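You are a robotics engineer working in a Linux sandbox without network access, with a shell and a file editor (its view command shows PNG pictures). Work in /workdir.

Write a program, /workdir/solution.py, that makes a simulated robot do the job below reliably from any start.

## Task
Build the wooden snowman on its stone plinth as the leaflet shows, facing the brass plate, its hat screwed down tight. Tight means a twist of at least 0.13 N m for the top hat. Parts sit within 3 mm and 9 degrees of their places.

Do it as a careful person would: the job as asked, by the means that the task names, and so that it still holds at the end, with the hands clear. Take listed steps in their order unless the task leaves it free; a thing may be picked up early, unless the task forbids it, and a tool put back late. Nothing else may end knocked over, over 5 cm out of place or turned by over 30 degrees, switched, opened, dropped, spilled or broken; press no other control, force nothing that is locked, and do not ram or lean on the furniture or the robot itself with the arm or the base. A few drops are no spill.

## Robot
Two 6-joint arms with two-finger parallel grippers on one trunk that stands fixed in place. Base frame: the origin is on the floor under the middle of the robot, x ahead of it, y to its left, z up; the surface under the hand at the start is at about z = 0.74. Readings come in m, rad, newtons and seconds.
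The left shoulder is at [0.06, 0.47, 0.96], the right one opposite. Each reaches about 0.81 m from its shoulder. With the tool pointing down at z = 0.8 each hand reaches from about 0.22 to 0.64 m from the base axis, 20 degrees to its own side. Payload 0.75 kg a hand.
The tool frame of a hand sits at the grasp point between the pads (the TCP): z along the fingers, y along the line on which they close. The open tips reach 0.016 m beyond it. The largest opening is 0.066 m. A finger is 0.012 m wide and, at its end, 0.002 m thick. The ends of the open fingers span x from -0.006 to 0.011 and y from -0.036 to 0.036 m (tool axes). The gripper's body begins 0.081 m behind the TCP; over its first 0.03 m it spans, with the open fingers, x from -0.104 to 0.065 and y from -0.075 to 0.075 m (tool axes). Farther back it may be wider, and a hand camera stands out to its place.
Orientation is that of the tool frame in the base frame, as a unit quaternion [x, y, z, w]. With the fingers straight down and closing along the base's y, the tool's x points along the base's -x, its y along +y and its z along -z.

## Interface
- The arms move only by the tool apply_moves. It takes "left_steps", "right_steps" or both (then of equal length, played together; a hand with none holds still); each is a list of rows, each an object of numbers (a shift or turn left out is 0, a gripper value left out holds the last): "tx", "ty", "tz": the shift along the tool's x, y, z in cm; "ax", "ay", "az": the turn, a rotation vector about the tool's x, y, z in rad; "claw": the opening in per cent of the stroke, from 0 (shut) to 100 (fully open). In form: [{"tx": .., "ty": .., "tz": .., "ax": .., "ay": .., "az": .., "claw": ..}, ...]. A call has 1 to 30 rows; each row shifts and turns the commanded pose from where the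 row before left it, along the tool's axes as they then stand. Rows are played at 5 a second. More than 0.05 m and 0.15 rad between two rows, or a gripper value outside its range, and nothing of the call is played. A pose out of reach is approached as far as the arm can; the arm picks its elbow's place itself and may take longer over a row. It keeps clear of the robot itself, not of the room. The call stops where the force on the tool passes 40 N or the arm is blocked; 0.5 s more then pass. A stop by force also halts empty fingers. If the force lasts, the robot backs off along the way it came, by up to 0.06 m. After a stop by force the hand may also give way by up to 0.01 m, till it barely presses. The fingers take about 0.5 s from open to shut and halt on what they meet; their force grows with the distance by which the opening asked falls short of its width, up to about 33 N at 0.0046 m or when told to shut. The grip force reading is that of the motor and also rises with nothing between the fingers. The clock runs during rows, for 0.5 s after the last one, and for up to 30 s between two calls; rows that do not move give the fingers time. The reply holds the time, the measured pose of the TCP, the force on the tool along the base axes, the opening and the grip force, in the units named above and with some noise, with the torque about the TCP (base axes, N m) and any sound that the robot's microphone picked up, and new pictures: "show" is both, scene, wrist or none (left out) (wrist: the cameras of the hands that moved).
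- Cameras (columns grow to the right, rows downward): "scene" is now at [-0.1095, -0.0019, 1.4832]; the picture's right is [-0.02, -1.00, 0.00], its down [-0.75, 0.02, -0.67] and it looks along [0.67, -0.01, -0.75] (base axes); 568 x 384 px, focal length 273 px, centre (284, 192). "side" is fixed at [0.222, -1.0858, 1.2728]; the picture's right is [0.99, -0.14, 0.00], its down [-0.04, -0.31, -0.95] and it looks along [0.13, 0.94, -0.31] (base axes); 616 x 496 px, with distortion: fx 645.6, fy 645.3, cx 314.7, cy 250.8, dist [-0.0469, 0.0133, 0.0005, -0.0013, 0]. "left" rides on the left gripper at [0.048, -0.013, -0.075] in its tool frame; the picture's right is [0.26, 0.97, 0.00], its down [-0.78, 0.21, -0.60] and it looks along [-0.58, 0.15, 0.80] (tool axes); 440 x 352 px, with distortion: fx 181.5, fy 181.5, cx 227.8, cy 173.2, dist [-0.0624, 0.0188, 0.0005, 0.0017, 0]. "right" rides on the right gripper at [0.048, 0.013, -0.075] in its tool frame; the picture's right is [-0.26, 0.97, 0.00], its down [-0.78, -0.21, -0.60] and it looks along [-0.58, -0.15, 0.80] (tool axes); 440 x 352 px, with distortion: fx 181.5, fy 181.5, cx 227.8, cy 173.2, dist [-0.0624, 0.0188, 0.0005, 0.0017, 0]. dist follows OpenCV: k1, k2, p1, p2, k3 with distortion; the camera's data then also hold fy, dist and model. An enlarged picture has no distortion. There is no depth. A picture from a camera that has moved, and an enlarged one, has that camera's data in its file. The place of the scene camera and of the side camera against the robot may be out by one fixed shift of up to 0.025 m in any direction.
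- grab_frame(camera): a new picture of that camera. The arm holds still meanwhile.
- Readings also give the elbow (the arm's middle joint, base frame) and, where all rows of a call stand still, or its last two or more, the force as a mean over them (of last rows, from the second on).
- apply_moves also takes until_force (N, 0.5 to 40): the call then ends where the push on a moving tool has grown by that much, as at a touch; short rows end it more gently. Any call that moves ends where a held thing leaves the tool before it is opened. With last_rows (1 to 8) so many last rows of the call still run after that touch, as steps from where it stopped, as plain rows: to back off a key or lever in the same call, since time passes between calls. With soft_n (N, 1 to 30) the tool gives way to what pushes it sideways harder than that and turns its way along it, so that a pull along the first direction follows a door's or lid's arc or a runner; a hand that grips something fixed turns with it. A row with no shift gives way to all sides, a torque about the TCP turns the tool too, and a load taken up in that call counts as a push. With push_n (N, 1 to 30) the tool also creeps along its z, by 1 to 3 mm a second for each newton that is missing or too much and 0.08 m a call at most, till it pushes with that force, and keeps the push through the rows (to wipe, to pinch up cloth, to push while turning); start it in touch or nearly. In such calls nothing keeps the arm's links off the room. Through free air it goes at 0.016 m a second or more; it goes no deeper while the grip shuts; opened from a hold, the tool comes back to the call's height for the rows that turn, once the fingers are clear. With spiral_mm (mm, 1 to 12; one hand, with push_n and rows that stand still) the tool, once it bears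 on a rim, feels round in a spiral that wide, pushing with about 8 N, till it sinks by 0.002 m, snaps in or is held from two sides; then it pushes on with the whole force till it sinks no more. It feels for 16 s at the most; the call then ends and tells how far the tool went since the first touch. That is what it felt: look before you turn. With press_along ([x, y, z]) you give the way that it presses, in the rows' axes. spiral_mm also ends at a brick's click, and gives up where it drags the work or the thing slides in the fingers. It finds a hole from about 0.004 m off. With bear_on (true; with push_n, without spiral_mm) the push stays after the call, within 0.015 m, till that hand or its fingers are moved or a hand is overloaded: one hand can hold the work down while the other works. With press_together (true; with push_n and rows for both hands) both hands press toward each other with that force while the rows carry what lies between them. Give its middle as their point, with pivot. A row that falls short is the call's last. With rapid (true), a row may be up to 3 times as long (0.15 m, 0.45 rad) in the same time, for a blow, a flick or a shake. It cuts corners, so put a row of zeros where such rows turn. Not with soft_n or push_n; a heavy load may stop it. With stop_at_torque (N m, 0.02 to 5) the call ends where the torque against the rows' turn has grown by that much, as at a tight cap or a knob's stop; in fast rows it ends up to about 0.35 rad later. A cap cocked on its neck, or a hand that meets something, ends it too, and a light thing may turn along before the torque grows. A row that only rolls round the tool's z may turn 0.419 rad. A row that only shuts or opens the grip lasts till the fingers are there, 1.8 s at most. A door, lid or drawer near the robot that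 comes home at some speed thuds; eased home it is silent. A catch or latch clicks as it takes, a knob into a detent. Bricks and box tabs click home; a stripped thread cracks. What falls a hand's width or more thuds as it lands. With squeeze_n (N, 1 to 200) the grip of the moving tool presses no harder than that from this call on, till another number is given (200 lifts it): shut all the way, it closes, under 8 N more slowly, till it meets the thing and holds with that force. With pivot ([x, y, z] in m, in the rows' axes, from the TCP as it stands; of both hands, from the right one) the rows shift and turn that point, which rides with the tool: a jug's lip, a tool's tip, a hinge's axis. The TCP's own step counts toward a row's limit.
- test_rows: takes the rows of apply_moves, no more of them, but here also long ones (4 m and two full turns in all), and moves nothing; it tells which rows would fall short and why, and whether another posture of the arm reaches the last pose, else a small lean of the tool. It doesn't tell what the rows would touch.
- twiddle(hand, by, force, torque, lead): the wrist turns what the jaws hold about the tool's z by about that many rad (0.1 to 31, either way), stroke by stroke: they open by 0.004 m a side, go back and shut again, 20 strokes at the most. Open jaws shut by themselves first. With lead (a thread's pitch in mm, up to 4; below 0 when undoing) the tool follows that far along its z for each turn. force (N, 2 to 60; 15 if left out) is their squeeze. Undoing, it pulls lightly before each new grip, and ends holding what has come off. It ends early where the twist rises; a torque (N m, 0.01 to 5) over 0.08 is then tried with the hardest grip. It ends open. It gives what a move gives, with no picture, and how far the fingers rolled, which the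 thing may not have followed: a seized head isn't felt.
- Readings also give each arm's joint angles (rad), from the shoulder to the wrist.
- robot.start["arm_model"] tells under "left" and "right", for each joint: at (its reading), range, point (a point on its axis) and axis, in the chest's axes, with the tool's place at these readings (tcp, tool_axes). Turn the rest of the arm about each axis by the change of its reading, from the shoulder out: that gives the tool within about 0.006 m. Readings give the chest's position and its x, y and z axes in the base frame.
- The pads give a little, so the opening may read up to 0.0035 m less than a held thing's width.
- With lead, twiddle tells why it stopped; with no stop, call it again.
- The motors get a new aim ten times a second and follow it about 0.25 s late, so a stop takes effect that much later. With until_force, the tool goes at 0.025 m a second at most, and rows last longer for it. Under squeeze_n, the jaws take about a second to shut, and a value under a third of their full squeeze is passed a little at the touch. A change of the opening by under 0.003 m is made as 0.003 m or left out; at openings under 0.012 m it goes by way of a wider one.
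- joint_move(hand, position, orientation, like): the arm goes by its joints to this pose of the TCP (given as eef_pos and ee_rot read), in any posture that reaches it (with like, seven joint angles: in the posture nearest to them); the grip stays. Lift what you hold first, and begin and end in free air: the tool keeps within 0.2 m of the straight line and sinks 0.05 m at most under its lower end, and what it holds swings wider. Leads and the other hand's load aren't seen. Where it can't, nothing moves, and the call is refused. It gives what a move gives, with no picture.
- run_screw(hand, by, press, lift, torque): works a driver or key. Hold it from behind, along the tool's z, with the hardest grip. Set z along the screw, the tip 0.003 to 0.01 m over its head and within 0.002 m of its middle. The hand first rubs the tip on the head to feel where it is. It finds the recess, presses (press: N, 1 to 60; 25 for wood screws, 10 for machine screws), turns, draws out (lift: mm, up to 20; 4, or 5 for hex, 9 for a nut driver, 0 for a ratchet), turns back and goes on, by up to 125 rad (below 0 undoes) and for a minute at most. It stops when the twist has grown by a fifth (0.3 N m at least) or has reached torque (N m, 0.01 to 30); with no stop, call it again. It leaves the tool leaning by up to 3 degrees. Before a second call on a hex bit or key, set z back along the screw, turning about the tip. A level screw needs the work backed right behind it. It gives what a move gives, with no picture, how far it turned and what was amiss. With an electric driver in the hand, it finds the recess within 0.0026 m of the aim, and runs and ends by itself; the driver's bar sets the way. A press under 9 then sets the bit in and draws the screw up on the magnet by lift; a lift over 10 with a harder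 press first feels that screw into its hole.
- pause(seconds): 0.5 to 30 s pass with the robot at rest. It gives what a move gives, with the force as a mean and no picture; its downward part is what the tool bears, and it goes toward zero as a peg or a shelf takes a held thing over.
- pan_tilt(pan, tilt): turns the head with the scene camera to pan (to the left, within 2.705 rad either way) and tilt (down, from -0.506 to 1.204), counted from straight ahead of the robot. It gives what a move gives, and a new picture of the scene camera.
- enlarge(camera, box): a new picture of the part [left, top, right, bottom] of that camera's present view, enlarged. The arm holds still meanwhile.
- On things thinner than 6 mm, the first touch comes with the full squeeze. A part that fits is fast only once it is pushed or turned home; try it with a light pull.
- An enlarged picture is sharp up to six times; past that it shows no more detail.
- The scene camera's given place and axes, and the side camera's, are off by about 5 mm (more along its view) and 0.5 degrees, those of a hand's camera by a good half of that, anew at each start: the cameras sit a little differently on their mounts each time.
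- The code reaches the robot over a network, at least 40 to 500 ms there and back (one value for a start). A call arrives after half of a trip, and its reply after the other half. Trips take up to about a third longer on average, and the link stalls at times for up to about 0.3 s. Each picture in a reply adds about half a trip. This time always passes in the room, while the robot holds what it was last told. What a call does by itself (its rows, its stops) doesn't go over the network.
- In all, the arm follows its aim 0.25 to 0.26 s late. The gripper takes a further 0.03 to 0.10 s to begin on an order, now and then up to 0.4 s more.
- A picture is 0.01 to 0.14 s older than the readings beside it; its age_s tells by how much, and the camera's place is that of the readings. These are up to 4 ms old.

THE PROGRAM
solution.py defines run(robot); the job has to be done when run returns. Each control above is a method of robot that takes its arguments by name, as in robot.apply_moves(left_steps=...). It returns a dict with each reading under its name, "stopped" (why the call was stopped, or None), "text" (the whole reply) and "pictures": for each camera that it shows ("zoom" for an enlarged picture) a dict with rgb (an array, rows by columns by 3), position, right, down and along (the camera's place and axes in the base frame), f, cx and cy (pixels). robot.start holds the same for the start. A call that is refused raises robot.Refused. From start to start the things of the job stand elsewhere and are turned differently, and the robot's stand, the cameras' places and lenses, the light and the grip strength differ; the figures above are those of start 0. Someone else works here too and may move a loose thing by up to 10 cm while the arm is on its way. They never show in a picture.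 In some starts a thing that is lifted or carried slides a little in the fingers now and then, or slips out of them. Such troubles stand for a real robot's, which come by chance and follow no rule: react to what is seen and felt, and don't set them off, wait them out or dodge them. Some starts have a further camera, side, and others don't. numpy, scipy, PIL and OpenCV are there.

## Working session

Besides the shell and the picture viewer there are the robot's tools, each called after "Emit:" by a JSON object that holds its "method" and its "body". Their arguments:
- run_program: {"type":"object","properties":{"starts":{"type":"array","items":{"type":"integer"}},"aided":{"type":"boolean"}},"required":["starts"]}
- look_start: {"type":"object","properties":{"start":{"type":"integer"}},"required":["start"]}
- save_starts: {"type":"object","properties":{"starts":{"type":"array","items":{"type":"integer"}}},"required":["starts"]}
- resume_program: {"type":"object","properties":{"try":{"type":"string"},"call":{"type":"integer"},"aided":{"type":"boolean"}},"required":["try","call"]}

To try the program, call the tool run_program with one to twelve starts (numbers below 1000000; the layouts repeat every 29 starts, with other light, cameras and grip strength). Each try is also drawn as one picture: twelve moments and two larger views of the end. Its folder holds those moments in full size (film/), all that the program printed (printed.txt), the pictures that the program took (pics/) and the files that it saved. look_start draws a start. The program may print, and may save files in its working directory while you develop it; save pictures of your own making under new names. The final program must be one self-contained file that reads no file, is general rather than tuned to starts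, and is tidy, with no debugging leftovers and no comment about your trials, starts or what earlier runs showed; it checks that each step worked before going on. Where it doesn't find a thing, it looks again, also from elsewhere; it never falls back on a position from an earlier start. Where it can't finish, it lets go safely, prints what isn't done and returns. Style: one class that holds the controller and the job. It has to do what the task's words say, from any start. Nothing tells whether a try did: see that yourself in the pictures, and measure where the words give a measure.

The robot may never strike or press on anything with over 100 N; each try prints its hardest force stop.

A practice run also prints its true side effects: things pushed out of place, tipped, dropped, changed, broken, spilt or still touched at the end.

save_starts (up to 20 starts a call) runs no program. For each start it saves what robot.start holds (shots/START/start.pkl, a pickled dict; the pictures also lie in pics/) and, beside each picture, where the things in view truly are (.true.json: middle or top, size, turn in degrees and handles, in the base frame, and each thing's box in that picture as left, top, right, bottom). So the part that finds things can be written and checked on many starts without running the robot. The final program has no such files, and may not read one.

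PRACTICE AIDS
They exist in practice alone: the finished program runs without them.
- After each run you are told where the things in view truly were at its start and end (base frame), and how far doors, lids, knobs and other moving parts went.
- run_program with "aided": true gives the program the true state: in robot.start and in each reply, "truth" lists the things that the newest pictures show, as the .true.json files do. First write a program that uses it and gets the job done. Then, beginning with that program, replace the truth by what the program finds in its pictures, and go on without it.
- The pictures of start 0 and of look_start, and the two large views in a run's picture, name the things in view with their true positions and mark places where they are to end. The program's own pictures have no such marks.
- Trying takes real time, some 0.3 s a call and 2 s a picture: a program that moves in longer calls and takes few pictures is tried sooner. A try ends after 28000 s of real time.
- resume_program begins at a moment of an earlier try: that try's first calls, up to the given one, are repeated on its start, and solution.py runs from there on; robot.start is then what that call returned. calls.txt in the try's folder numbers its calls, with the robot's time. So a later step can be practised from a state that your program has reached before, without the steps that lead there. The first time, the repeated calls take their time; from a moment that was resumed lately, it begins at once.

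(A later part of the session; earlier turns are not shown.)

```bash
cd /workdir && cat src/j_hands.py src/k_job.py | head -c 29000
```

```text
    # ------------------------------------------------------------ taking and fitting parts

    def approach(self, arm, thing, grip):
        """Brings the open fingers before a part, and then nearly around it."""
        self.use(arm)
        self.claw(arm, opening(grip.width))
        self.travel(arm, self.solve(arm, world(thing) @ grip.tool @ shift(-Z * STANDOFF)))
        self.look(arm, thing)
        off = twist(arm.hand.frame, world(thing) @ grip.tool @ shift(-Z * STANDOFF))
        print('approach', off / np.repeat([DEG, MM], 3))  #D
        if np.linalg.norm(off[:3]) > 20 * DEG or np.linalg.norm(off[3:]) > 20 * MM:
            raise Trouble(f'the {thing.name} lies otherwise than it did')
        self.glide(arm, world(thing) @ grip.tool @ shift(-Z * 18 * MM))
        self.look(arm, thing)

    def shut_on(self, arm, thing, grip, squeeze):
        """Steers the open fingers to their place on a part and shuts them."""
        for _ in range(4):
            off = twist(arm.hand.frame, world(thing) @ grip.tool)
            if np.abs(off[3:]).max() < 1 * MM and np.abs(off[:3]).max() < 1.5 * DEG:
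                break
            self.glide(arm, world(thing) @ grip.tool)
            self.look(arm, thing)
        off = twist(arm.hand.frame, world(thing) @ grip.tool)
        print('take off', _, off[:3] / DEG, off[3:] / MM)  #D
        if np.abs(off[3:]).max() > 4 * MM:
            raise Trouble(f'the fingers do not get around the {thing.name}')
        self.claw(arm, 0, squeeze)
        print('width', arm.width, grip.width)  #D
        if abs(arm.width - grip.width + 1 * MM) > 4 * MM:
            raise Trouble(f'the {thing.name} is not in the fingers')

    def grasp(self, arm, thing, grip):
        """Takes hold of a part where it is. One that sits in another is held lightly."""
        self.approach(arm, thing, grip)
        self.shut_on(arm, thing, grip, LIGHT if thing.bed else FIRM)
        arm.place = Record(base=thing.parent, seat=thing.frame, entry=thing.bed)
        thing.girth = arm.width
        self.hold(arm, thing)
        if not arm.place.entry:
            thing.anchor = shift(-Y * carry(thing.frame, grip.tool[:3, 3])[1]) @ thing.frame

    def lift(self, arm):
        """Lifts the held part, or draws it out of its hole in short steps and sees that the holder stays behind."""
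        thing, source = arm.held, arm.place
        first = self.seat(source)
        before = thing.frame  #D
        if source.entry:
            pinched = carry(inverse(thing.frame), PINCH)
            height, stride, lag = twist(first, world(thing))[5], (4 if source.entry < .04 else 30) * MM, 0.0
            for _ in range(12):
                if height > source.entry - 5 * MM:
                    break
                aim = min(height + stride, source.entry - 3 * MM) + lag
                crept = (carry(inverse(thing.frame), PINCH) - pinched) * (.7, .7, 0)
                self.play(arm, self.line(arm, first @ shift(Z * aim - crept) @ inverse(thing.frame), 4 * MM))
                source.base.spread = source.base.spread + source.base.sway / 16
                off = self.watch(arm, source, twist(first, world(thing))[5] < source.entry - 1.5 * MM)
                height, lag = off[5], np.clip((aim - off[5]) * .7, 0, 4 * MM)
                print('draw', aim, crept[:2] / MM, off / np.repeat([DEG, MM], 3), twist(first, self.seat(source)) / np.repeat([DEG, MM], 3))  #D
            else:
                raise Trouble(f'the {thing.name} sticks in the {source.base.name}')
            self.claw(arm, 0)
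            self.glide(arm, first @ shift(Z * (source.entry + 2 * HOVER)) @ inverse(thing.frame), 6 * MM)
        else:
            self.glide(arm, shift(Z * 2 * HOVER) @ arm.hand.frame, 6 * MM)
        arm.place = None
        self.look(arm, thing, focus=carry(world(thing), thing.skin))
        print('in hand', twist(before, thing.frame) / np.repeat([DEG, MM], 3), arm.width)  #D

    def steer(self, arm, place, height, aside=np.zeros(3), guided=False):
        """Moves the held part to a height over its seat, and gives how far from there it is then seen."""
        base, free = place.base, height > place.entry
        tool = self.seat(place, height) @ shift(aside) @ inverse(arm.held.frame)
        (self.follow if free else self.play)(arm, self.line(arm, tool, (12 if free else 5) * MM))
        if not free and base and base.name in PARTS:
            base.spread = base.spread + doubt(1.5 * Z, .1)
        off = self.watch(arm, place, guided) - np.r_[0, 0, 0, aside]
        print('steer', round(height / MM, 1), off / np.repeat([DEG, MM], 3), aside[:2] / MM, round(heading(base.frame) / DEG, 1) if base else '')  #D
        return off

    def line_up(self, arm, place, height, aside, tolerance, tries):
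        """Brings the held part nearer and nearer to a point just over a height, till it is within the tolerance."""
        for count, hover in enumerate((4, 3, 2.5, 2, 2, 2)):
            off = self.steer(arm, place, height + hover * MM, aside)
            if count + 1 >= tries and np.hypot(*off[3:5]) < tolerance and np.abs(off[:3]).max() < 2 * DEG:
                break
        return off

    def poke(self, arm, place, aside):
        """Lines the held part up just over its hole or post and pushes gently. Tells whether it went in."""
        snug = PARTS[arm.held.name].snug
        mouth = place.entry - STUD * (place.final and not snug)
        if mouth < place.entry:
            self.line_up(arm, place, place.entry, aside, 1.3 * MM, 1)
        off = self.line_up(arm, place, mouth, aside, (.6 if snug else 1) * MM, 1 + snug)
        lead = 2.8 * MM
        for _ in range(7):
            before, off = off, self.steer(arm, place, off[5] - lead, aside)
            if off[5] < max(mouth - 4.3 * MM, 4.5 * MM if place.final else 2.5 * MM):
                return True
            if off[5] > before[5] - 1 * MM:
                if off[5] > mouth - 1.2 * MM or lead > 6 * MM:
                    break
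                lead += 2.5 * MM
        return False

    def hover(self, arm, place):
        """Looks at the held part from well over its hole or post. Tells whether it has moved in the fingers."""
        self.watch(arm, place, False)
        return arm.held.kind in ('broom', 'arm') and self.find_tip(arm)

    def enter(self, arm, place):
        """Brings the held part to its hole or post and pokes, a little elsewhere each time, till it goes in.
        A peg that is stopped stands on the rim, which tells its tip's distance from the camera."""
        thing, item, mends = arm.held, PARTS[arm.held.name], []
        for height in (place.entry + STANDOFF, place.entry + 12 * MM):
            tool = self.seat(place, height) @ inverse(thing.frame)
            if height < place.entry + STANDOFF or self.roomy(arm, tool, 15 * MM):
                self.travel(arm, self.solve(arm, tool))
                self.look(arm, thing)
        arm.place = place
        if not place.entry:
            return
        if thing.kind == 'broom':
            self.hover(arm, place)
        for poke in POKES[:12 if item.peg else 6 if item.snug else 3]:
            ray = unit(carry(inverse(self.seat(place, place.entry)), world(arm.camera)[:3, 3]))
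            mend = np.clip(np.median(mends or [0]), *np.multiply((-2.5, 2.5), (len(mends) if thing.kind == 'broom' else 1) * MM))
            if self.poke(arm, place, np.dot(poke - (mend, 0), [unit(ray * (1, 1, 0)), unit(np.cross(Z, ray))])):
                return
            stopped = inverse(self.seat(place)) @ arm.hand.frame
            rise = place.entry + 12 * MM - (stopped @ thing.frame)[2, 3]
            self.play(arm, self.line(arm, self.seat(place, rise) @ stopped))
            if self.hover(arm, place):
                mends = []
            elif item.peg and ray[2] > .4:
                mends.append((place.entry - .4 * MM - (stopped @ thing.frame)[2, 3]) * np.hypot(*ray[:2]) / ray[2])
            print('MEND', np.divide(mends, MM))  #D
        thing.askew = thing.kind in STANDS
        raise Trouble(f'the {thing.name} does not go in')

    def push_home(self, arm, place):
        """Pushes the held part down to its seat, harder while it doesn't move."""
        thing, snug = arm.held, PARTS[arm.held.name].snug
        if snug and place.entry:
            self.claw(arm, 0, LIGHT)
        height, push = twist(self.seat(place), world(thing))[5], 1 * MM
        for _ in range(12):
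            aim = max(height - (6 if snug else 40) * MM, place.drop)
            before, height = height, self.steer(arm, place, aim - push, guided=place.entry > 0)[5]
            if height < place.drop + .5 * MM + push / 2 or push > 6 * MM:
                break
            push += 2 * MM * (height > (before + aim) / 2 or aim == place.drop)
        if place.base and place.base.name in PARTS:
            self.centre(arm, place)

    def centre(self, arm, place):
        """Brings a held peg to its true place, which turns its ball toward the middle of its play on the post.
        A mitten would roll across its loose hole, so it is left against one side, and rolled a little toward it."""
        ball, middle, mitten = place.base, shift(Z * place.entry / 2), arm.held.kind == 'arm'
        off, up = twist(PARTS[ball.name].seat, ball.frame)[2], unit(place.seat[2, :3] * (1, 1, 0))
        bias = mitten * (np.sign(off) * (ROLL * Z - PLAY * up) + PLAY * np.cross(up, Z))
        for share in (.5, 1) if mitten or abs(off) > 1.5 * DEG else ():
            seat = ball.frame @ pose(-Z * off * share) @ place.seat @ middle @ pose(bias * share) @ inverse(middle)
            self.steer(arm, Record(base=ball.parent, seat=seat, entry=place.entry), 0)
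        turn = off if mitten else off - np.clip(off, -PLAY, PLAY)
        print('CENTRE', off / DEG)  #D
        ball.frame, ball.spread = ball.frame @ pose(-Z * turn), ball.spread + doubt(Z)

    def release(self, arm, place):
        """Lets the held part go at a place, backs off and looks how it sits there."""
        thing = arm.held
        self.claw(arm, opening(arm.width))
        arm.held = arm.place = None
        tilt = twist(self.seat(place), world(thing))[:3]
        self.lodge(thing, place, (0, 0, 1, 0, 0, PARTS[thing.name].snug))
        if PARTS[thing.name].peg:
            self.settle(thing, place, tilt)
        self.glide(arm, arm.hand.frame @ shift(-Z * STANDOFF))
        self.look(arm, thing, focus=np.vstack([carry(world(thing), thing.skin), self.seat(place)[:3, 3] + .03 * spokes(4)]))
        thing.sway = SEATED if place.entry else ON_TABLE
        print('left', twist(place.seat, thing.frame) / np.repeat([DEG, MM], 3))  #D

    def set_down(self, arm):
        """Puts the held part on a free spot of the table, upright if it can stand, where it is then sought anew."""
        thing, finger = arm.held, FINGER_SKIN + Y * arm.width / 2
        tools = (SPINS[:, None] @ [pose(Y * tilt * DEG) for tilt in range(120, 241, 5)]).reshape(-1, 4, 4)
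        lowest = [(tools[:, 2, :3] @ points.T).min(1) - clearance * MM
                  for points, clearance in ((carry(thing.frame, thing.skin), 1), (finger, 3), (PALM_SKIN, 14))]
        tools[:, 2, 3] = TABLE - np.min(lowest, axis=0)
        slant = np.abs(np.arcsin((tools @ thing.frame)[:, 2, 2]) - np.pi / 2 * (thing.kind in STANDS))
        costs = slant / (3 * DEG) + (lowest[0] + tools[:, 2, 3] - TABLE) / MM
        spots, room = self.open_table(thing)
        tools = np.array([shift(spot * (1, 1, 0)) for spot in spots]).reshape(-1, 1, 4, 4) @ tools[costs < costs.min() + 4]
        costs = strain(arm, tools) + costs[costs < costs.min() + 4] - room[:, None] / (20 * MM)
        for tool in tools.reshape(-1, 4, 4)[np.argsort(costs, axis=None)[:900:3]]:
            above, back = shift(Z * 25 * MM) @ tool, tool @ shift(-Z * STANDOFF)
            way = np.array([tool, above, back])
            if strain(arm, way).max() < np.inf and crowding(arm, way, opening(arm.width), self.solids(but=thing)) < 1:
                self.use(arm)
                self.travel(arm, self.solve(arm, above))
                self.look(arm)
                self.play(arm, self.line(arm, tool, 6 * MM))
                self.claw(arm, opening(arm.width))
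                self.lose(thing)
                return self.glide(arm, back)
        raise Trouble(f'no room to put the {thing.name} down')

    def adjust(self, thing):
        """Grips a part that has entered its place, and turns and pushes it home."""
        holds, solids, goal = PARTS[thing.name].grips, self.solids(but=thing), self.goal(thing)
        place = Record(base=goal.base, seat=goal.seat @ SPINS[self.misfit(thing)[1]], entry=goal.entry, drop=0.0)
        costs = [grip_costs(arm, holds, world(thing), Z * 0, solids)[0] + [hold.costs for hold in holds]
                 + grip_costs(arm, holds, self.seat(place), Z * 0, solids)[0] for arm in self.arms]
        if np.min(costs) == np.inf:
            raise Trouble(f'no grip to set the {thing.name} right')
        which, row, spin = self.cheapest(costs)
        arm = self.arms[which]
        self.grasp(arm, thing, Record(tool=holds[row].tools[spin], width=holds[row].width))
        self.push_home(arm, place)
        self.release(arm, place)

    # ------------------------------------------------------------ screwing the hat down

    def turn_hat(self, arm, hat, start, first, last):
        """Turns the hand along the hat's thread between two clockwise angles from a pose. Gives the twist that it then feels."""
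        angles, hold = np.linspace(first, last, 2 + int(abs(last - first) / .125))[1:], inverse(world(hat)) @ start
        turns = np.array([pose(-Z * angle, -Z * PITCH * angle / (2 * np.pi)) for angle in angles])
        self.play(arm, self.solve(arm, world(hat) @ turns @ hold))
        return -arm.torque

    def screw(self, hat):
        """Turns the hat down stroke by stroke with a grip that slips at the end of the thread, and then
        a little further with the hardest grip. It is tight when the twist has risen enough over the idle one."""
        arm, grip, sweep = self.choose_stroke(hat)
        marks = np.linspace(0, sweep - HEAVE, 1 + int(np.ceil((sweep - HEAVE) / 1.1)))
        hat.sway, twists = ON_THREAD, [.04]
        self.approach(arm, hat, grip)
        while self.screwed < 2 * THREAD:
            self.shut_on(arm, hat, grip, CLUTCH)
            start, tight = arm.hand.frame, False
            for first, last in zip(marks, marks[1:]):
                twists.append(self.turn_hat(arm, hat, start, first, last))
                self.screwed += last - first
                idle = np.clip(np.median(twists), 0, .08)
                print('   twist', twists[-1], idle, self.screwed)  #D
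                overdue = self.screwed > 1.2 * THREAD and last == marks[-1]
                if overdue or self.screwed > .7 * THREAD and twists[-1] > idle + .09:
                    self.claw(arm, 0)
                    rise = max(twists[-1], self.turn_hat(arm, hat, start, last, last + HEAVE)) - idle
                    print('   rise', rise)  #D
                    last, tight = last + HEAVE, rise > TIGHT
                    break
            self.claw(arm, opening(grip.width))
            height = 0 if tight else max(self.misfit(hat)[0][5] - PITCH * last / (2 * np.pi), 0)
            hat.frame = hat.frame @ shift(Z * (height - self.misfit(hat)[0][5]))
            if tight:
                self.tight = True
                self.glide(arm, arm.hand.frame @ shift(-Z * STANDOFF))
            else:
                self.turn_hat(arm, hat, start, last, 0)
            hat.spread, hat.parent.spread = hat.spread + ON_THREAD / 4, hat.parent.spread + ON_TABLE / 16
            self.look(arm, hat)
            print('hat', self.misfit(hat)[0] / np.repeat([DEG, MM], 3))  #D
            if tight:
                return
        raise Trouble('the hat does not come tight')

    # ------------------------------------------------------------ the job

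    def use(self, arm):
        for other in self.arms:
            if other is not arm:
                self.park(other)

    def prepare(self):
        """Finds the things, and how far each arm's readings are off."""
        if self.head is None:
            self.survey()
            for arm in self.arms:
                self.calibrate_camera(arm)
        for name in ('plinth', 'block'):
            if self.things[name].lost:
                self.seek_by_hand(self.things[name])
        middle = (world(self.things['plinth'])[:3, 3] + world(self.things['block'])[:3, 3]) / 2
        for arm in self.arms:
            toward = unit((shoulder(arm.side) - middle) * (1, 1, 0))
            for aside, turn in ((.05, 0), (.1, -50)):
                self.vantage(middle + Y * arm.side * aside, unit(Z + .45 * rot(Z * turn * arm.side * DEG) @ toward), .36, [arm])
                self.look(arm)
        offset = np.mean([arm.error[6:] for arm in self.arms], axis=0) * (1, 1, 0)
        print('offset', offset, [arm.error for arm in self.arms])  #D
        for item in [self.head] + [thing for thing in self.known() if thing.parent is None]:
            item.frame = shift(-offset) @ item.frame
        self.bare -= offset
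        for arm in self.arms:
            arm.error[6:] -= offset
            arm.hand.frame = self.true_tool(arm, arm.joints)
        return True

    def seated(self, thing):
        """Whether a part is at its place; the hat may still be up on its thread."""
        off = self.misfit(thing)[0]
        if thing.kind == 'hat' and not self.tight:
            off[5] = max(off[5] - PARTS['hat'].drops[0], 0)
        print('MISFIT', thing.name, off / np.repeat([DEG, MM], 3))  #D
        turn = (5 if thing.kind == 'arm' else 7) * DEG
        return np.linalg.norm(off[:2]) < 7 * DEG and abs(off[2]) < turn and np.linalg.norm(off[3:]) < 2.2 * MM

    def free(self, arm):
        """Takes a hand back from where its work has failed; with its part, unless that has slipped home or out."""
        thing, place = arm.held, arm.place
        if thing and place and twist(self.seat(place), world(thing))[5] < place.entry - 6 * MM and self.slipped(arm):
            self.release(arm, place)
        elif thing and arm.width < 1.5 * MM:
            print('DROPPED', thing.name)  #D
            self.lose(thing)
        elif thing and place:
            arm.place = None
            self.play(arm, self.line(arm, self.seat(place, place.entry + 2 * HOVER) @ inverse(thing.frame), 4 * MM))
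        if not arm.held and self.room(arm, arm.joints, self.solids()) < 15 * MM:
            self.claw(arm, opening(arm.width))
            self.glide(arm, arm.hand.frame @ shift(-Z * STANDOFF))

    def recover(self):
        """Frees the hands after a step has failed, and sees anew where everything is.
        A part that was missed is allowed more sway, and at last given up for lost."""
        for arm in self.arms:
            self.free(arm)
            if arm.held and (arm.held.askew or arm.held.misses > 3):
                self.set_down(arm)
        for thing in self.known():
            if thing.misses > 3:
                self.lose(thing)
            elif thing.misses and thing.parent:
                thing.sway = thing.sway * 2.5
        self.survey()

    def slipped(self, arm):
        return arm.width < max(arm.held.girth - 4 * MM, 1.5 * MM)

    def advance(self, thing):
        """Takes the next step toward having a part at its place. Tells whether it is there."""
        holder = next((arm for arm in self.arms if arm.held is thing), None)
        lost = [other for other in self.things.values() if other.lost and other.kind != 'leaflet']
        if any(other.amiss for other in self.known() if other.parent is None):
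            self.survey()
        elif thing.amiss and not holder:
            self.inspect(thing)
        elif lost:
            self.seek_by_hand(lost[0])
        elif holder:
            place = self.choose_place(holder)
            self.enter(holder, place)
            self.push_home(holder, place)
            thing.sake = None
            self.release(holder, place)
        elif thing.stirred:
            self.make_way(thing)
        elif not self.entered(thing):
            self.inspect(thing)
            if not thing.lost:
                arm, grip = self.choose_grip(thing)
                self.grasp(arm, thing, grip)
                self.lift(arm)
        elif not self.seated(thing):
            self.adjust(thing)
        elif thing.kind == 'hat' and not self.tight:
            self.screw(thing)
        else:
            return True
        return False

    def persist(self, step, *arguments):
        """Repeats a step till it tells that its work is done, and starts afresh when it fails."""
        failures = []
        for _ in range(50):
            self.failures = len(failures)
            try:
                if self.shaken:
                    self.recover()
                self.shaken = False
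                if step(*arguments):
                    return
            except (Trouble, ValueError, self.robot.Refused) as trouble:
                print(f'Starting afresh: {trouble}.')
                print(traceback.format_exc() if not isinstance(trouble, Trouble) else '')  #D
                self.shaken, failures = True, failures + [trouble]
                if len(failures) > 11:
                    break
        raise Trouble(failures[-1] if failures else 'the work does not get on')

    def make_way(self, thing):
        """Moves what would keep a loose part from being taken in its turn."""
        thing.stirred = False
        mover = thing.name in PARTS and thing.parent is None and not thing.sake and self.choose_mover(thing)
        if mover:
            self.persist(lambda: not mover.sake or self.advance(mover))

    def mount(self, name):
        self.persist(self.advance, self.things[name])

    def confirm(self):
        """Looks whether the mittens have rolled in their loose holes, and sets them right. Tells whether both were."""
        self.rounds += 1
        mittens = [self.things[name] for name in ('left arm', 'right arm')]
        for thing in mittens:
            thing.spread = thing.spread + doubt(8 * Z)
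            self.inspect(thing)
        rolled = [thing for thing in mittens if not self.seated(thing)]
        for thing in rolled:
            self.mount(thing.name)
        return not rolled or self.rounds > 8

    def build(self):
        self.persist(self.prepare)
        *snowman, tree, broom = PARTS
        for name in snowman:
            for thing in self.known():
                self.make_way(thing)
            self.mount(name)
            if name == 'right arm':
                self.persist(self.confirm)
            self.dump(name)  #D
        for name in sorted((tree, broom), key=lambda name: -self.direct_cost(self.things[name])):
            self.mount(name)
            self.dump(name)  #D
        self.persist(self.confirm)
        for name in PARTS:
            self.mount(name)

    def withdraw(self):
        """Lays down whatever the hands still hold, and parks them. Tells that this is done."""
        for arm in self.arms:
            self.free(arm)
            if arm.held:
                self.set_down(arm)
        for arm in self.arms:
            self.park(arm)
        return True

    def work(self):
        """Does the job as far as it can, takes the hands clear, and says what is left."""
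        for stage in (self.build, lambda: self.persist(self.withdraw)):
            try:
                self.shaken = False
                stage()
            except Trouble as trouble:
                print(f'Giving up: {trouble}.')
        known = [thing.name for thing in self.known()]
        left = [f'{name} not in place' for name in PARTS if name not in known or not self.seated(self.things[name])]
        left += [] if self.tight else ['hat not screwed tight']
        print('Not done: ' + '; '.join(left) + '.' if left else 'The snowman is built and its hat is tight.')


def run(robot):
    Builder(robot).work()
```

```bash
cd /workdir && awk '/===== nose/{p=1} p' runs/050_start92/log.txt | head -90 | cut -c1-230
```

```text
===== nose c 201 t 0
   joints off [-1  2 -1  2  1 -1] rows 21 lags [[0, 1, 1, -4, -3, 1], [0, -2, 0, 0, 1, 2]]
   joints off [-4 -1  0  4  1 -6] rows 23 lags [[1, 0, 0, 0, 0, 2], [0, 0, 0, -1, 0, 0]]
  [83 c206] block:164/0.86 plinth:23/0.87 nose:22/0.50 leftar:28/0.79 righta:23/0.74 earmuf:33/0.73 tree:24/0.96 broom:38/0.92 [-0.09 -0.05 -0.03 -0.07  0.06  0.01]
inspect nose [ 0.09  0.3   0.   -0.26 -0.01 -0.19] 2.0956640948574017
PLAN nose 9.787614861327325 right 90.00000000000001 0.012400000000000001
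   joints off [-1  1 -4  2  3 -2] rows 34 lags [[1, 0, 1, -1, 0, 2], [0, 0, 0, -1, -1, 1]]
  [84 c210] block:128/0.99 nose:22/0.82 [-0.23 -0.03  0.09  2.57 -0.04 -0.83]
approach [-0.27  0.18 -0.07  0.55  1.13  1.08]
   joints off [ 0 -2 -1 -5  1  7] rows 4 lags [[1, 1, 2, -1, 0, 0], [0, 0, 0, 0, -1, 1]]
  [85 c212] block:138/0.92 nose:22/0.86 [ 0.17 -0.09  0.04 -1.08 -0.31 -0.39]
   joints off [ 5 -3  5 -3 -5  6] rows 3 lags [[0, 2, 0, 0, 0, 0], [0, 0, 0, 0, 0, -1]]
  [86 c214] block:142/0.97 nose:24/0.79 [ 0.05 -0.03  0.02  0.08 -0.01 -0.2 ]
   joints off [ 1  2  2  3  1 -1] rows 1 lags [[0, 1, 0, 0, 0, 0], [0, 0, 0, 0, 0, -1]]
  [87 c216] block:137/0.93 nose:25/0.84 [ 0.02 -0.01  0.02  0.1   0.02 -0.33]
   joints off [ 1  2 -2 -1  2  0] rows 1 lags [[0, 1, 0, 0, 0, 0], [0, -1, 0, 1, -1, -1]]
  [88 c218] block:134/0.93 nose:24/0.75 [ 0.02  0.02 -0.02  0.08 -0.18 -0.14]
take off 3 [0.14 0.02 0.11] [ 0.3  -0.18 -0.43]
width 0.0118 0.012400000000000001
      refind nose -5.9 -1.9 [ 0.05 -0.7  -0.02  0.   -0.76] True
  [89 c221] block:151/0.93 nose:30/0.60 [-0.   -0.01  0.01 -0.01  0.14  0.1 ]
draw 0.003999999999999945 [0. 0.] [ 0.23 -1.2   0.12 -0.08  0.01  3.16] [-0.   -0.18  0.   -0.75 -0.   -0.3 ]
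  [90 c223] block:157/0.96 nose:51/0.82 [-0.02  0.01 -0.   -0.02  0.04 -0.02]
draw 0.006586227266578172 [ 0.67 -0.03] [ 0.17  0.07 -0.02 -0.01  0.    6.78] [-0.   -0.35  0.   -0.97 -0.   -0.31]
   joints off [-1  3 -6 -1  0  4] rows 5 lags [[0, 1, 2, 0, 0, -2], [0, -1, 0, 1, -1, -1]]
      refind nose 21.4 25.4 [ 0.4   0.05 -0.07  0.57 -0.17] False
  [91 c226] block:43/1.00 nose:99/0.87 [ 0.    0.01 -0.    0.02 -0.02 -0.05]
in hand [ 0.46 -1.48 -0.11 -0.36  0.63  0.16] 0.0115
PLACE 0 21 6.156994362963727
   joints off [ 0  1 -5 -4 -4  5] rows 14 lags [[0, 1, 2, 2, 0, -2], [0, -1, 1, 1, 1, -2]]
  [92 c228] plinth:82/0.84 nose:38/0.79 [-0.05  0.02 -0.06 -0.14  0.34  0.32]
   joints off [ 1 -2  4 -4 -6  1] rows 6 lags [[0, 1, 2, 2, 1, -2], [0, -1, 0, 2, 1, -2]]
  [93 c230] plinth:76/0.74 largeb:12/1.00 button:32/0.88 scarf:18/0.83 head:82/0.91 nose:38/0.74 [ 0.06 -0.02  0.01 -0.21 -0.39 -0.7 ]
   joints off [ 1 -7 11  1 -6 -1] rows 1 lags [[0, 3, 2, 2, 3, -2], [-1, -1, -3, 2, 1, -2]]
  [94 c232] plinth:50/0.90 button:59/0.85 scarf:28/0.64 head:120/0.93 nose:57/0.63 [-0.03 -0.1   0.17 -0.03 -0.07  1.66]
steer 14.0 [ 0.1  -0.11 -0.17  0.52  0.16 14.7 ] [0. 0.] 0.1
   joints off [ 1 -4  8  4 -6 -4] rows 1 lags [[0, 4, 2, 2, 5, 0], [-1, -1, -6, 0, 1, -2]]
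  [95 c234] plinth:48/0.83 button:63/0.87 scarf:28/0.64 head:126/0.92 nose:56/0.61 [ 0.04 -0.05  0.03  0.25  0.35  0.21]
steer 13.0 [ 0.14 -0.04 -0.27 -0.31  0.39 13.98] [0. 0.] 0.2
   joints off [-1  5 -9 -6  9  1] rows 1 lags [[0, 3, 2, 2, 2, -1], [-1, -1, -3, 2, 1, -2]]
      refind nose 8.7 12.8 [-0.03  0.04 -0.04  0.55 -0.03] False
  [96 c236] plinth:46/0.89 button:60/0.85 scarf:30/0.63 head:137/0.93 nose:58/0.69 [ 0.04  0.02 -0.03 -0.06 -0.2  -0.45]
steer 11.2 [-0.1   0.19  0.21  0.38  0.55 10.77] [0. 0.] 0.3
  [97 c238] plinth:44/0.93 button:62/0.85 scarf:32/0.66 head:143/0.96 nose:59/0.64 [ 0.02  0.03  0.01  0.06 -0.08 -0.1 ]
steer 8.0 [-0.14 -0.4  -0.33 -0.5  -0.16  9.33] [0. 0.] 0.6
  [98 c240] plinth:43/0.88 button:56/0.86 scarf:32/0.72 head:141/0.95 nose:56/0.71 [-0.01 -0.04  0.   -0.24  0.16  0.25]
steer 6.5 [-0.26 -0.33 -0.36 -0.32 -0.15  8.27] [0. 0.] 0.6
  [99 c242] plinth:41/0.85 button:55/0.85 scarf:34/0.74 head:139/0.97 nose:59/0.73 [-0.01  0.04 -0.08  0.11 -0.03 -0.16]
steer 5.5 [-0.85  0.23 -0.24 -0.55 -0.39  8.21] [0. 0.] -0.1
      refind nose 6.4 6.7 [-0.05  0.   -0.    0.1   0.16] True
  [100 c244] plinth:42/0.90 button:57/0.77 scarf:30/0.70 head:141/0.93 nose:52/0.62 [-0.    0.02 -0.01  0.05 -0.04 -0.02]
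steer 2.9 [-1.52  0.82  0.08 -1.57 -3.01  7.63] [0. 0.] -1.2
      refind nose 2.4 2.7 [-0.1   0.01  0.    0.15  0.27] True
  [101 c246] plinth:41/0.71 button:56/0.84 scarf:37/0.76 head:151/0.95 nose:41/0.56 [-0.01  0.02  0.01 -0.06 -0.11 -0.2 ]
steer -0.2 [-0.8  -0.32  0.1  -0.15 -1.53  4.14] [0. 0.] -1.1
      refind nose -3.2 -0.1 [ 0.76  1.8   0.14 -0.05 -5.57] True
  [102 c249] plinth:39/0.90 button:55/0.84 scarf:30/0.73 head:131/0.98 nose:39/0.44 [ 0.02  0.14  0.02  1.45  0.61 -0.34]
steer -1.0 [ 0.4   1.93 -0.11  0.13 -0.08 -3.86] [0. 0.] -0.8
CENTRE -0.8048293833788642
   joints off [-1  4 -4  5  3 -4] rows 6 lags [[0, 3, 3, 0, 1, -1], [-1, -3, -3, 2, 1, -1]]
      refind nose -4.8 -3.6 [ 0.06  2.89 -0.23  0.    1.56] False
  [103 c252] plinth:56/0.95 button:80/0.95 scarf:58/0.74 head:155/0.92 nose:47/0.36 [ 0.   -0.12 -0.04 -1.38 -0.72  0.29]
  [104 c252] plinth:56/0.95 button:80/0.95 scarf:57/0.74 head:159/0.92 [ 0.   -0.12 -0.04 -1.38 -0.72  0.29]
Starting afresh: the nose is not where it was.

   joints off [ 5  0  0 -2  2  0] rows 37 lags [[0, 3, 3, 0, 1, -1], [-2, -2, -3, 3, 1, -1]]
  [105 c262] block:258/0.97 leafle:212/0.90 plinth:298/0.92 hat:57/0.98 [-0.07 -0.09  0.02 -0.24  0.37  0.28]
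   joints off [ 2 -5  7  1 -6  0] rows 17 lags [[0, 2, 0, 0, 0, 0], [0, 0, -2, 0, 2, 0]]
  [106 c265] block:96/1.00 plinth:123/0.88 largeb:17/1.00 button:20/0.90 head:45/0.91 nose:17/0.53 righta:10/0.90 earmuf:38/0.84 hat:23/0.96 broom:49/0.96 [-0.07 -0.09  0.02 -0.24  0.37  0.28]
inspect nose [-0.14  0.09  0.    0.11  0.13  0.31] 3.010449083089695
PLAN nose 2.6496755005267216 left 0.0 0.012400000000000001
   joints off [ 2  0 -4  1  5 -5] rows 28 lags [[-1, 1, 0, 0, 0, 1], [0, 0, -1, 0, 0, 0]]
  [107 c268] plinth:29/0.97 largeb:18/0.83 button:81/0.99 scarf:34/0.59 head:40/0.80 nose:10/0.60 [ 0.03  0.11 -0.04 -0.23  0.54 -0.68]
approach [-0.21 -0.29  0.13  0.53  2.45  2.59]
   joints off [2 0 4 0 1 5] rows 4 lags [[-1, 1, 0, 0, 0, 0], [-1, 0, -2, 0, 0, 0]]
  [108 c270] plinth:30/1.00 largeb:15/1.00 button:99/1.00 scarf:38/0.50 head:38/0.79 nose:14/0.50 hat:43/0.98 [ 0.34  0.55 -0.22  0.32 -1.13 -1.72]
   joints off [ 3  3 -3  3  4  1] rows 3 lags [[-1, 1, 0, 0, 0, 0], [-1, 0, -1, -1, -1, 0]]
  [109 c272] plinth:20/1.00 largeb:12/0.83 button:98/0.98 scarf:45/0.60 head:28/0.86 nose:19/0.47 hat:44/0.95 [0.02 0.11 0.05 0.05 0.17 0.11]
take off 1 [0.24 0.13 0.09] [-0.22  0.21  0.79]
width 0.0126 0.012400000000000001
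      refind nose -10.0 50.2 [ 4.24  1.75 -0.13  0.35  8.73] True
  [110 c275] button:41/0.95 scarf:67/0.81 head:43/1.00 nose:83/0.94 [-0.01  0.02 -0.01 -0.22 -0.03 -0.03]
draw 0.004 [0. 0.] [ 3.23  2.1   0.17 -0.08  0.63 13.61] [-0.7   0.74  0.1   0.11  0.22 -0.02]
   joints off [-1  4 -1 -2  7 -3] rows 4 lags [[-1, 1, 0, 0, 0, 0], [-1, -1, -1, -1, -4, 1]]
  [111 c278] scarf:22/0.73 head:44/0.82 nose:84/0.99 [-0.02 -0.    0.02  0.18  0.48 -0.08]
in hand [2.52 2.79 0.26 0.13 1.4  9.21] 0.0115
Starting afresh: no place for the nose.

   joints off [ 0 -4  3  2 -6  1] rows 28 lags [[-1, 1, 0, -1, 2, 0], [-1, 0, -2, -1, -4, 0]]
  [112 c287] block:257/0.97 leafle:214/0.90 plinth:297/0.91 hat:58/1.00 [ 0.04  0.01  0.    0.05 -0.17 -0.25]
```

```bash
cd /workdir && cat src/i_plan.py src/f_plan.py
```

```text
    # ------------------------------------------------------------ choosing the way for a part

    def add(self, name):
        """Enters a thing: a trimming at its home on the block, any other as yet to be found."""
        kind, home = (PARTS[name].kind, PARTS[name].home) if name in PARTS else (name, None)
        thing = self.things[name] = body(np.eye(4), name=name, kind=kind, shape=SHAPES[kind], skin=skin(SHAPES[kind], 6 * MM))
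        thing.lost, thing.askew, thing.dropped, thing.stirred = home is None, False, False, False
        thing.sake, thing.misses, thing.grips = None, 0, name in PARTS and PARTS[name].grips
        if home:
            thing.frame = home.mouth @ shift(-Z * home.depth)
            thing.parent, thing.bed = self.things[home.host], home.depth
            thing.sway, thing.spread = SEATED, doubt((2, 2, 2 * (kind == 'earmuffs')), .5)

    def attach(self, thing, parent, sway, bed=0.0):
        """Lets a thing ride on a hand or another thing, or lie on the table, from where it is now.
        `sway` is how it may shift there, and `bed` how deep it sits in its parent."""
        thing.frame = world(thing) if parent is None else inverse(world(parent)) @ world(thing)
        thing.parent, thing.sway, thing.spread, thing.bed, thing.trust = parent, sway, sway / 16, bed, 1

    def lose(self, thing):
        self.attach(thing, None, ON_TABLE)
        thing.lost, thing.dropped, thing.amiss, thing.askew, thing.misses = True, thing.name in PARTS, False, False, 0
        for arm in self.arms:
            if arm.held is thing:
                arm.held = arm.place = None

    def hold(self, arm, thing):
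        """Lets a part ride in the fingers. A slim one may swing there; and as one camera tells its distance badly,
        it is trusted little."""
        slim = PARTS[thing.name].peg > 0
        self.attach(thing, arm.hand, about(inverse(world(thing)) @ arm.hand.frame, IN_FINGERS + SWINGING * slim))
        arm.held, thing.anchor, thing.trust = thing, thing.frame, .02 if slim else 1

    def lodge(self, thing, place, free):
        """Lets a part ride at a place, with those of its deviations from the seat that are free there."""
        self.attach(thing, place.base, IN_HOLE if place.entry else ON_TABLE, place.entry)
        thing.frame = moved(place.seat, twist(place.seat, thing.frame) * free)

    def settle(self, thing, place, tilt):
        """Lets a peg sink to the floor of an upright hole. In a slanting one it droops, and keeps its tilt to the side."""
        up, middle = world(thing)[2, :3], shift(Z * place.entry / 2)
        if up[2] > .9:
            thing.frame = thing.frame @ shift(-Z * twist(place.seat, thing.frame)[5] / 2)
        else:
            up = unit(up * (1, 1, 0))
            thing.frame = thing.frame @ middle @ pose(np.cross(up, Z) * DROOP + up * np.clip(tilt @ up, -PLAY, PLAY)) @ inverse(middle)
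            thing.spread = thing.sway = about(middle, doubt(np.abs(up) + (.4, .4, 3), (.1, .1, 1.5)))

    def seat(self, place, height=0.0):
        return (place.seat if place.base is None else world(place.base) @ place.seat) @ shift(Z * height)

    def goal(self, thing):
        """A part's seat on the plinth; `ahead` is the cost that remains after each turn of it there."""
        item = PARTS[thing.name]
        seat = inverse(PARTS[item.host].seat) @ item.seat if item.host in PARTS else item.seat
        return Record(base=self.things[item.host], seat=seat, entry=item.entry, drops=item.drops, final=True,
                      ahead=np.where(np.arange(ROUND) % (ROUND // item.turns), np.inf, 0))

    def misfit(self, thing):
        """How a part lies against the nearest of its right poses on the plinth, as a twist; and that pose."""
        item = PARTS[thing.name]
        seats = world(self.things['plinth']) @ item.seat @ SPINS[::ROUND // item.turns]
        offs = np.array([twist(seat, world(thing)) for seat in seats])
        turn = np.linalg.norm(offs[:, :3], axis=1).argmin()
        return offs[turn] * (1, 1, item.turns < ROUND, 1, 1, 1), turn * (ROUND // item.turns)

    def entered(self, thing):
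        """Whether a part is on its post or in its hole, though maybe not all the way or turned amiss."""
        off = twist(self.seat(self.goal(thing)), world(thing))
        return np.hypot(*off[3:5]) < 4 * MM and -4 * MM < off[5] < PARTS[thing.name].entry - 2 * MM

    def cheapest(self, costs):
        """The index of the least cost; the more often a step has failed, the likelier that of another low one."""
        whims = self.chance.gumbel(size=np.shape(costs)) * max(self.failures - 2, 0) / 2
        return np.unravel_index(np.argmin(costs - whims), np.shape(costs))

    def stopovers(self, thing):
        """Places where a part can wait for a new grip: empty holes or its home for a trimming, else free spots on the table."""
        item, solids, places = PARTS[thing.name], self.solids(but=thing), []
        for hole in UPRIGHT_HOLES * (item.peg > 0) + [item.home] * (thing.kind in ('nose', 'earmuffs')):
            base, entry = self.things[hole.host], min(hole.depth, item.peg or hole.depth)
            if gaps(carry(world(base) @ hole.mouth, [Z * 5 * MM]), solids)[0] > 2 * MM:
                places.append(Record(base=base, seat=hole.mouth @ shift(-Z * entry), entry=entry))
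        if thing.kind in STANDS:
            places = [Record(base=None, seat=standing(thing.kind, *spot), entry=0.0) for spot in self.free_spots(thing)]
        return [Record(**vars(place), drops=(min(place.entry, 2 * MM),), final=False, ahead=np.full(ROUND, np.inf)) for place in places]

    def open_table(self, thing):
        """The spots of bare table that have room for a part, and how much."""
        room = gaps(self.bare + Z * 15 * MM, self.solids(but=thing)[len(TRUNK):], .1)
        return self.bare[room > 45 * MM], room[room > 45 * MM]

    def free_spots(self, thing):
        """The roomiest spots of bare table to the left, in the middle and to the right."""
        spots, room = self.open_table(thing)
        return sorted({tuple(spots[np.argmax(room - .3 * np.linalg.norm(spots[:, :2] - middle, axis=1)), :2])
                       for middle in ((.36, .22), (.3, 0), (.45, 0), (.36, -.22)) if len(spots)})

    def leave_costs(self, arm, holds, place, solids):
        frame = self.seat(place)
        return grip_costs(arm, holds, frame, frame[:3, 2] * (place.entry + HOVER), solids, place.drops)

    def take_costs(self, thing, solids, frame=None):
        frame = world(thing) if frame is None else frame
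        run = frame[:3, 2] * (thing.bed + HOVER) if thing.bed else Z * HOVER
        return np.array([grip_costs(arm, thing.grips, frame, run, solids)[0] for arm in self.arms])

    def later_cost(self, thing, moves):
        """The cost of taking a part when its turn has come, if some things are first moved to other poses."""
        frames = {other.name: world(other) for other in self.known()}
        for name in itertools.takewhile(lambda name: name != thing.name, PARTS):
            frames[name] = frames['plinth'] @ PARTS[name].seat
        frames.update(moves)
        own = frames.pop(thing.name)
        solids = [s for name, frame in frames.items() for s in solids_at(self.things[name].shape, frame)]
        return self.take_costs(thing, TRUNK + solids, own).min()

    def routes(self, thing, detours):
        """The places where a part can go next, and the cost of bringing it home by each arm, grip and side.
        A part that is moved for the sake of a later grip only goes to a stopover."""
        holds, solids = thing.grips, self.solids(but=thing)
        places = [self.goal(thing)] + (self.stopovers(thing) if detours else [])
        costs = np.array([[turnings(self.leave_costs(arm, holds, place, solids)[0]) for arm in self.arms] for place in places])

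        def remaining():
            ahead = np.array([place.ahead for place in places])
            return (costs + ahead[:, None, :, None, None]).min((0, 2)) + [hold.costs for hold in holds]

        for _ in range(2):
            rest = remaining()
            for cost, place in zip(costs[1:], places[1:]):
                place.ahead = REGRIP + (cost + rest[:, None]).min((0, 2, 3))
        for place in places if thing.sake else ():
            allowed = place.base is not self.things['plinth']
            place.ahead = place.ahead + (self.later_cost(thing.sake, {thing.name: self.seat(place)}) if allowed else np.inf)
        return places, remaining()

    def way_costs(self, thing):
        """The cost of bringing a part to its seat by each arm, grip and side. Notes the places on its way."""
        taking = self.take_costs(thing, self.solids(but=thing))
        for detours in (bool(thing.sake), True):
            thing.places, rest = self.routes(thing, detours and taking.min() < np.inf)
            if (taking + rest).min() < REGRIP or detours:
                return taking + rest

    def choose_mover(self, thing):
        """What to move now so that a loose part can be taken in its turn: the part itself, which the growing
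        snowman would put out of reach, or a tall trimming that stands before it. None if nothing need be moved."""
        later = self.later_cost(thing, {})
        for mover in (thing, self.things['broom'], self.things['tree']) if later > 2 * REGRIP else ():
            if mover is thing or not mover.lost and self.later_cost(thing, {mover.name: np.eye(4)}) < later - REGRIP:
                mover.sake = thing
                if self.way_costs(mover).min() < later + REGRIP:
                    return mover
                mover.sake = None
        return None

    def choose_grip(self, thing):
        """The arm and the grip that bring a part to its seat most easily."""
        holds = PARTS[thing.name].grips
        for thing.grips in (holds, holds + staggered(holds)):
            costs = self.way_costs(thing)
            if costs.min() < np.inf:
                break
        else:
            raise Trouble(f'no grip for the {thing.name}')
        holds = thing.grips
        which, row, spin = self.cheapest(costs)
        print('PLAN', thing.name, costs.min(), self.arms[which].name, np.degrees(np.arccos(-holds[row].tools[0, 2, 2])), holds[row].width)  #D
        return self.arms[which], Record(tool=holds[row].tools[spin], width=holds[row].width)

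    def direct_cost(self, thing):
        """The cost of mounting a part without setting it down on the way."""
        return (self.take_costs(thing, self.solids(but=thing)) + self.routes(thing, False)[1]).min()

    def choose_place(self, arm):
        """Where the held part goes next, as it now lies in the fingers."""
        thing = arm.held
        hold, solids = Record(tools=SPINS @ inverse(thing.frame), width=arm.width + 1.5 * MM), self.solids(but=thing)
        for _ in range(2):
            costs, drops = np.swapaxes([self.leave_costs(arm, [hold], place, solids) for place in thing.places], 0, 1)[:, :, 0]
            costs += [place.ahead for place in thing.places]
            if costs.min() < np.inf:
                which, turn = self.cheapest(costs)
                place = thing.places[which]
                print('PLACE', which, turn, costs.min())  #D
                return Record(base=place.base, seat=place.seat @ SPINS[turn], entry=place.entry,
                              drop=drops[which, turn], final=place.final)
            thing.places = self.routes(thing, True)[0]
        raise Trouble(f'no place for the {thing.name}')

    def choose_stroke(self, hat):
        """The arm, the first grip and the clockwise angle of the best stroke for turning the hat."""
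        solids, options = self.solids(but=hat), []
        for arm, hold in itertools.product(self.arms, [hold for hold in PARTS['hat'].grips if -25 < hold.lean < 40]):
            tools = world(hat) @ hold.tools
            costs, joints = strain(arm, tools), joints_for(arm.side, tools)
            costs += [crowding(arm, [tool, tool @ shift(-Z * STANDOFF)], opening(hold.width), solids) if cost < np.inf else 0
                      for tool, cost in zip(tools, costs)]
            for first, count in itertools.product(range(ROUND), range(3, 22)):
                spins = first - np.arange(count + 1)
                if np.abs(np.diff(joints[spins], axis=0)).max() < .6:
                    cost = costs[spins].max() + 4 * hold.costs[0] + 12 / count
                    options.append((cost, arm, Record(tool=hold.tools[first], width=hold.width), count * 2 * np.pi / ROUND))
        cost, *stroke = min(options, key=lambda option: option[0], default=[np.inf])
        if cost == np.inf:
            raise Trouble('no hand can turn the hat')
        print('STROKE', cost, stroke[0].name, np.degrees(np.arccos(-stroke[1].tool[2, 2])), stroke[2])  #D
        return stroke



# ---------------------------------------------------------------- choosing grips

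HOVER, STANDOFF, WIDEST = 8 * MM, 45 * MM, .066


def wrist_span(side, tools):
    return np.linalg.norm(tools[..., :3, 3] - HAND * tools[..., :3, 2] - shoulder(side), axis=-1)


def strain(arm, tools):
    """How awkward tool poses are for an arm; infinite where it can't take them.
    Near its full reach, the joints' friction reads as a great force and stops it."""
    joints, span = joints_for(arm.side, tools), wrist_span(arm.side, tools)
    excesses = (span - .5) / .07, (span - arm.reach + .027) / .005, (np.abs(joints[..., 4] - 1.25) - .45) / .4
    return np.where(within(joints, MARGINS) & (span < arm.reach), sum(np.maximum(excess, 0) ** 2 for excess in excesses), np.inf)


def forearm_gap(frames, solids):
    """How near the forearm comes to the solids, given the frames of an arm's chain."""
    return gaps(np.linspace(frames[2, :3, 3], frames[3, :3, 3], 8)[2:], solids, .085).min() - .045


def crowding(arm, tools, width, solids):
    """The cost of an arm's nearness to other things and the table in some poses; infinite where it would touch."""
    finger, worst = FINGER_SKIN + Y * width / 2, 0.0
    for tool in tools:
        tips, back = carry(tool, np.vstack([finger, finger * (1, -1, 1)])), carry(tool, PALM_SKIN)
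        fingers = min(gaps(tips, solids, .02).min(), tips[:, 2].min() - TABLE + 3 * MM)
        palm = min(gaps(back, solids, .03).min(), back[:, 2].min() - TABLE - 8 * MM)
        if fingers >= 1 * MM and palm >= 7 * MM:
            palm = min(palm, forearm_gap(chain(arm.side, joints_for(arm.side, tool))[0], solids) + 5 * MM)
        if fingers < 1 * MM or palm < 7 * MM:
            return np.inf
        worst = max(worst, (max(8 * MM - fingers, 0) / (5 * MM)) ** 2 + (max(22 * MM - palm, 0) / (10 * MM)) ** 2)
    return worst


def opening(width):
    return min(width + 14 * MM, WIDEST)


def grip_costs(arm, holds, frame, run, solids, drops=(0,)):
    """For each grip and side of a part that lies at a frame and comes free by the shift `run`: the
    cost of taking or leaving it there, and from how high it would have to be let go."""
    costs, heights = np.full((len(holds), ROUND), np.inf), np.zeros((len(holds), ROUND))
    for row, hold in enumerate(holds):
        seated = frame @ hold.tools
        raised = shift(run) @ seated
        ways = np.array([seated, seated @ shift(-Z * STANDOFF), raised])
        rolls = np.ptp(joints_for(arm.side, ways), axis=0).max(-1)
        reach = np.where(rolls < 1.2, strain(arm, ways).max(0), np.inf)
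        for spin in np.flatnonzero(np.isfinite(reach)):
            for drop in drops:
                low = shift(unit(run) * drop) @ seated[spin]
                way = [low, low @ shift(-Z * STANDOFF / 2), low @ shift(-Z * STANDOFF), (low + raised[spin]) / 2]
                cost = reach[spin] + crowding(arm, way, opening(hold.width), solids) + drop / (12 * MM)
                if cost < costs[row, spin]:
                    costs[row, spin], heights[row, spin] = cost, drop
                elif np.isfinite(cost):
                    break
    return costs, heights


def turnings(costs):
    """Grip costs for each turn of the part about its axis: turns x grips x sides."""
    return np.array([np.roll(costs, -turn, axis=1) for turn in range(ROUND)])
```

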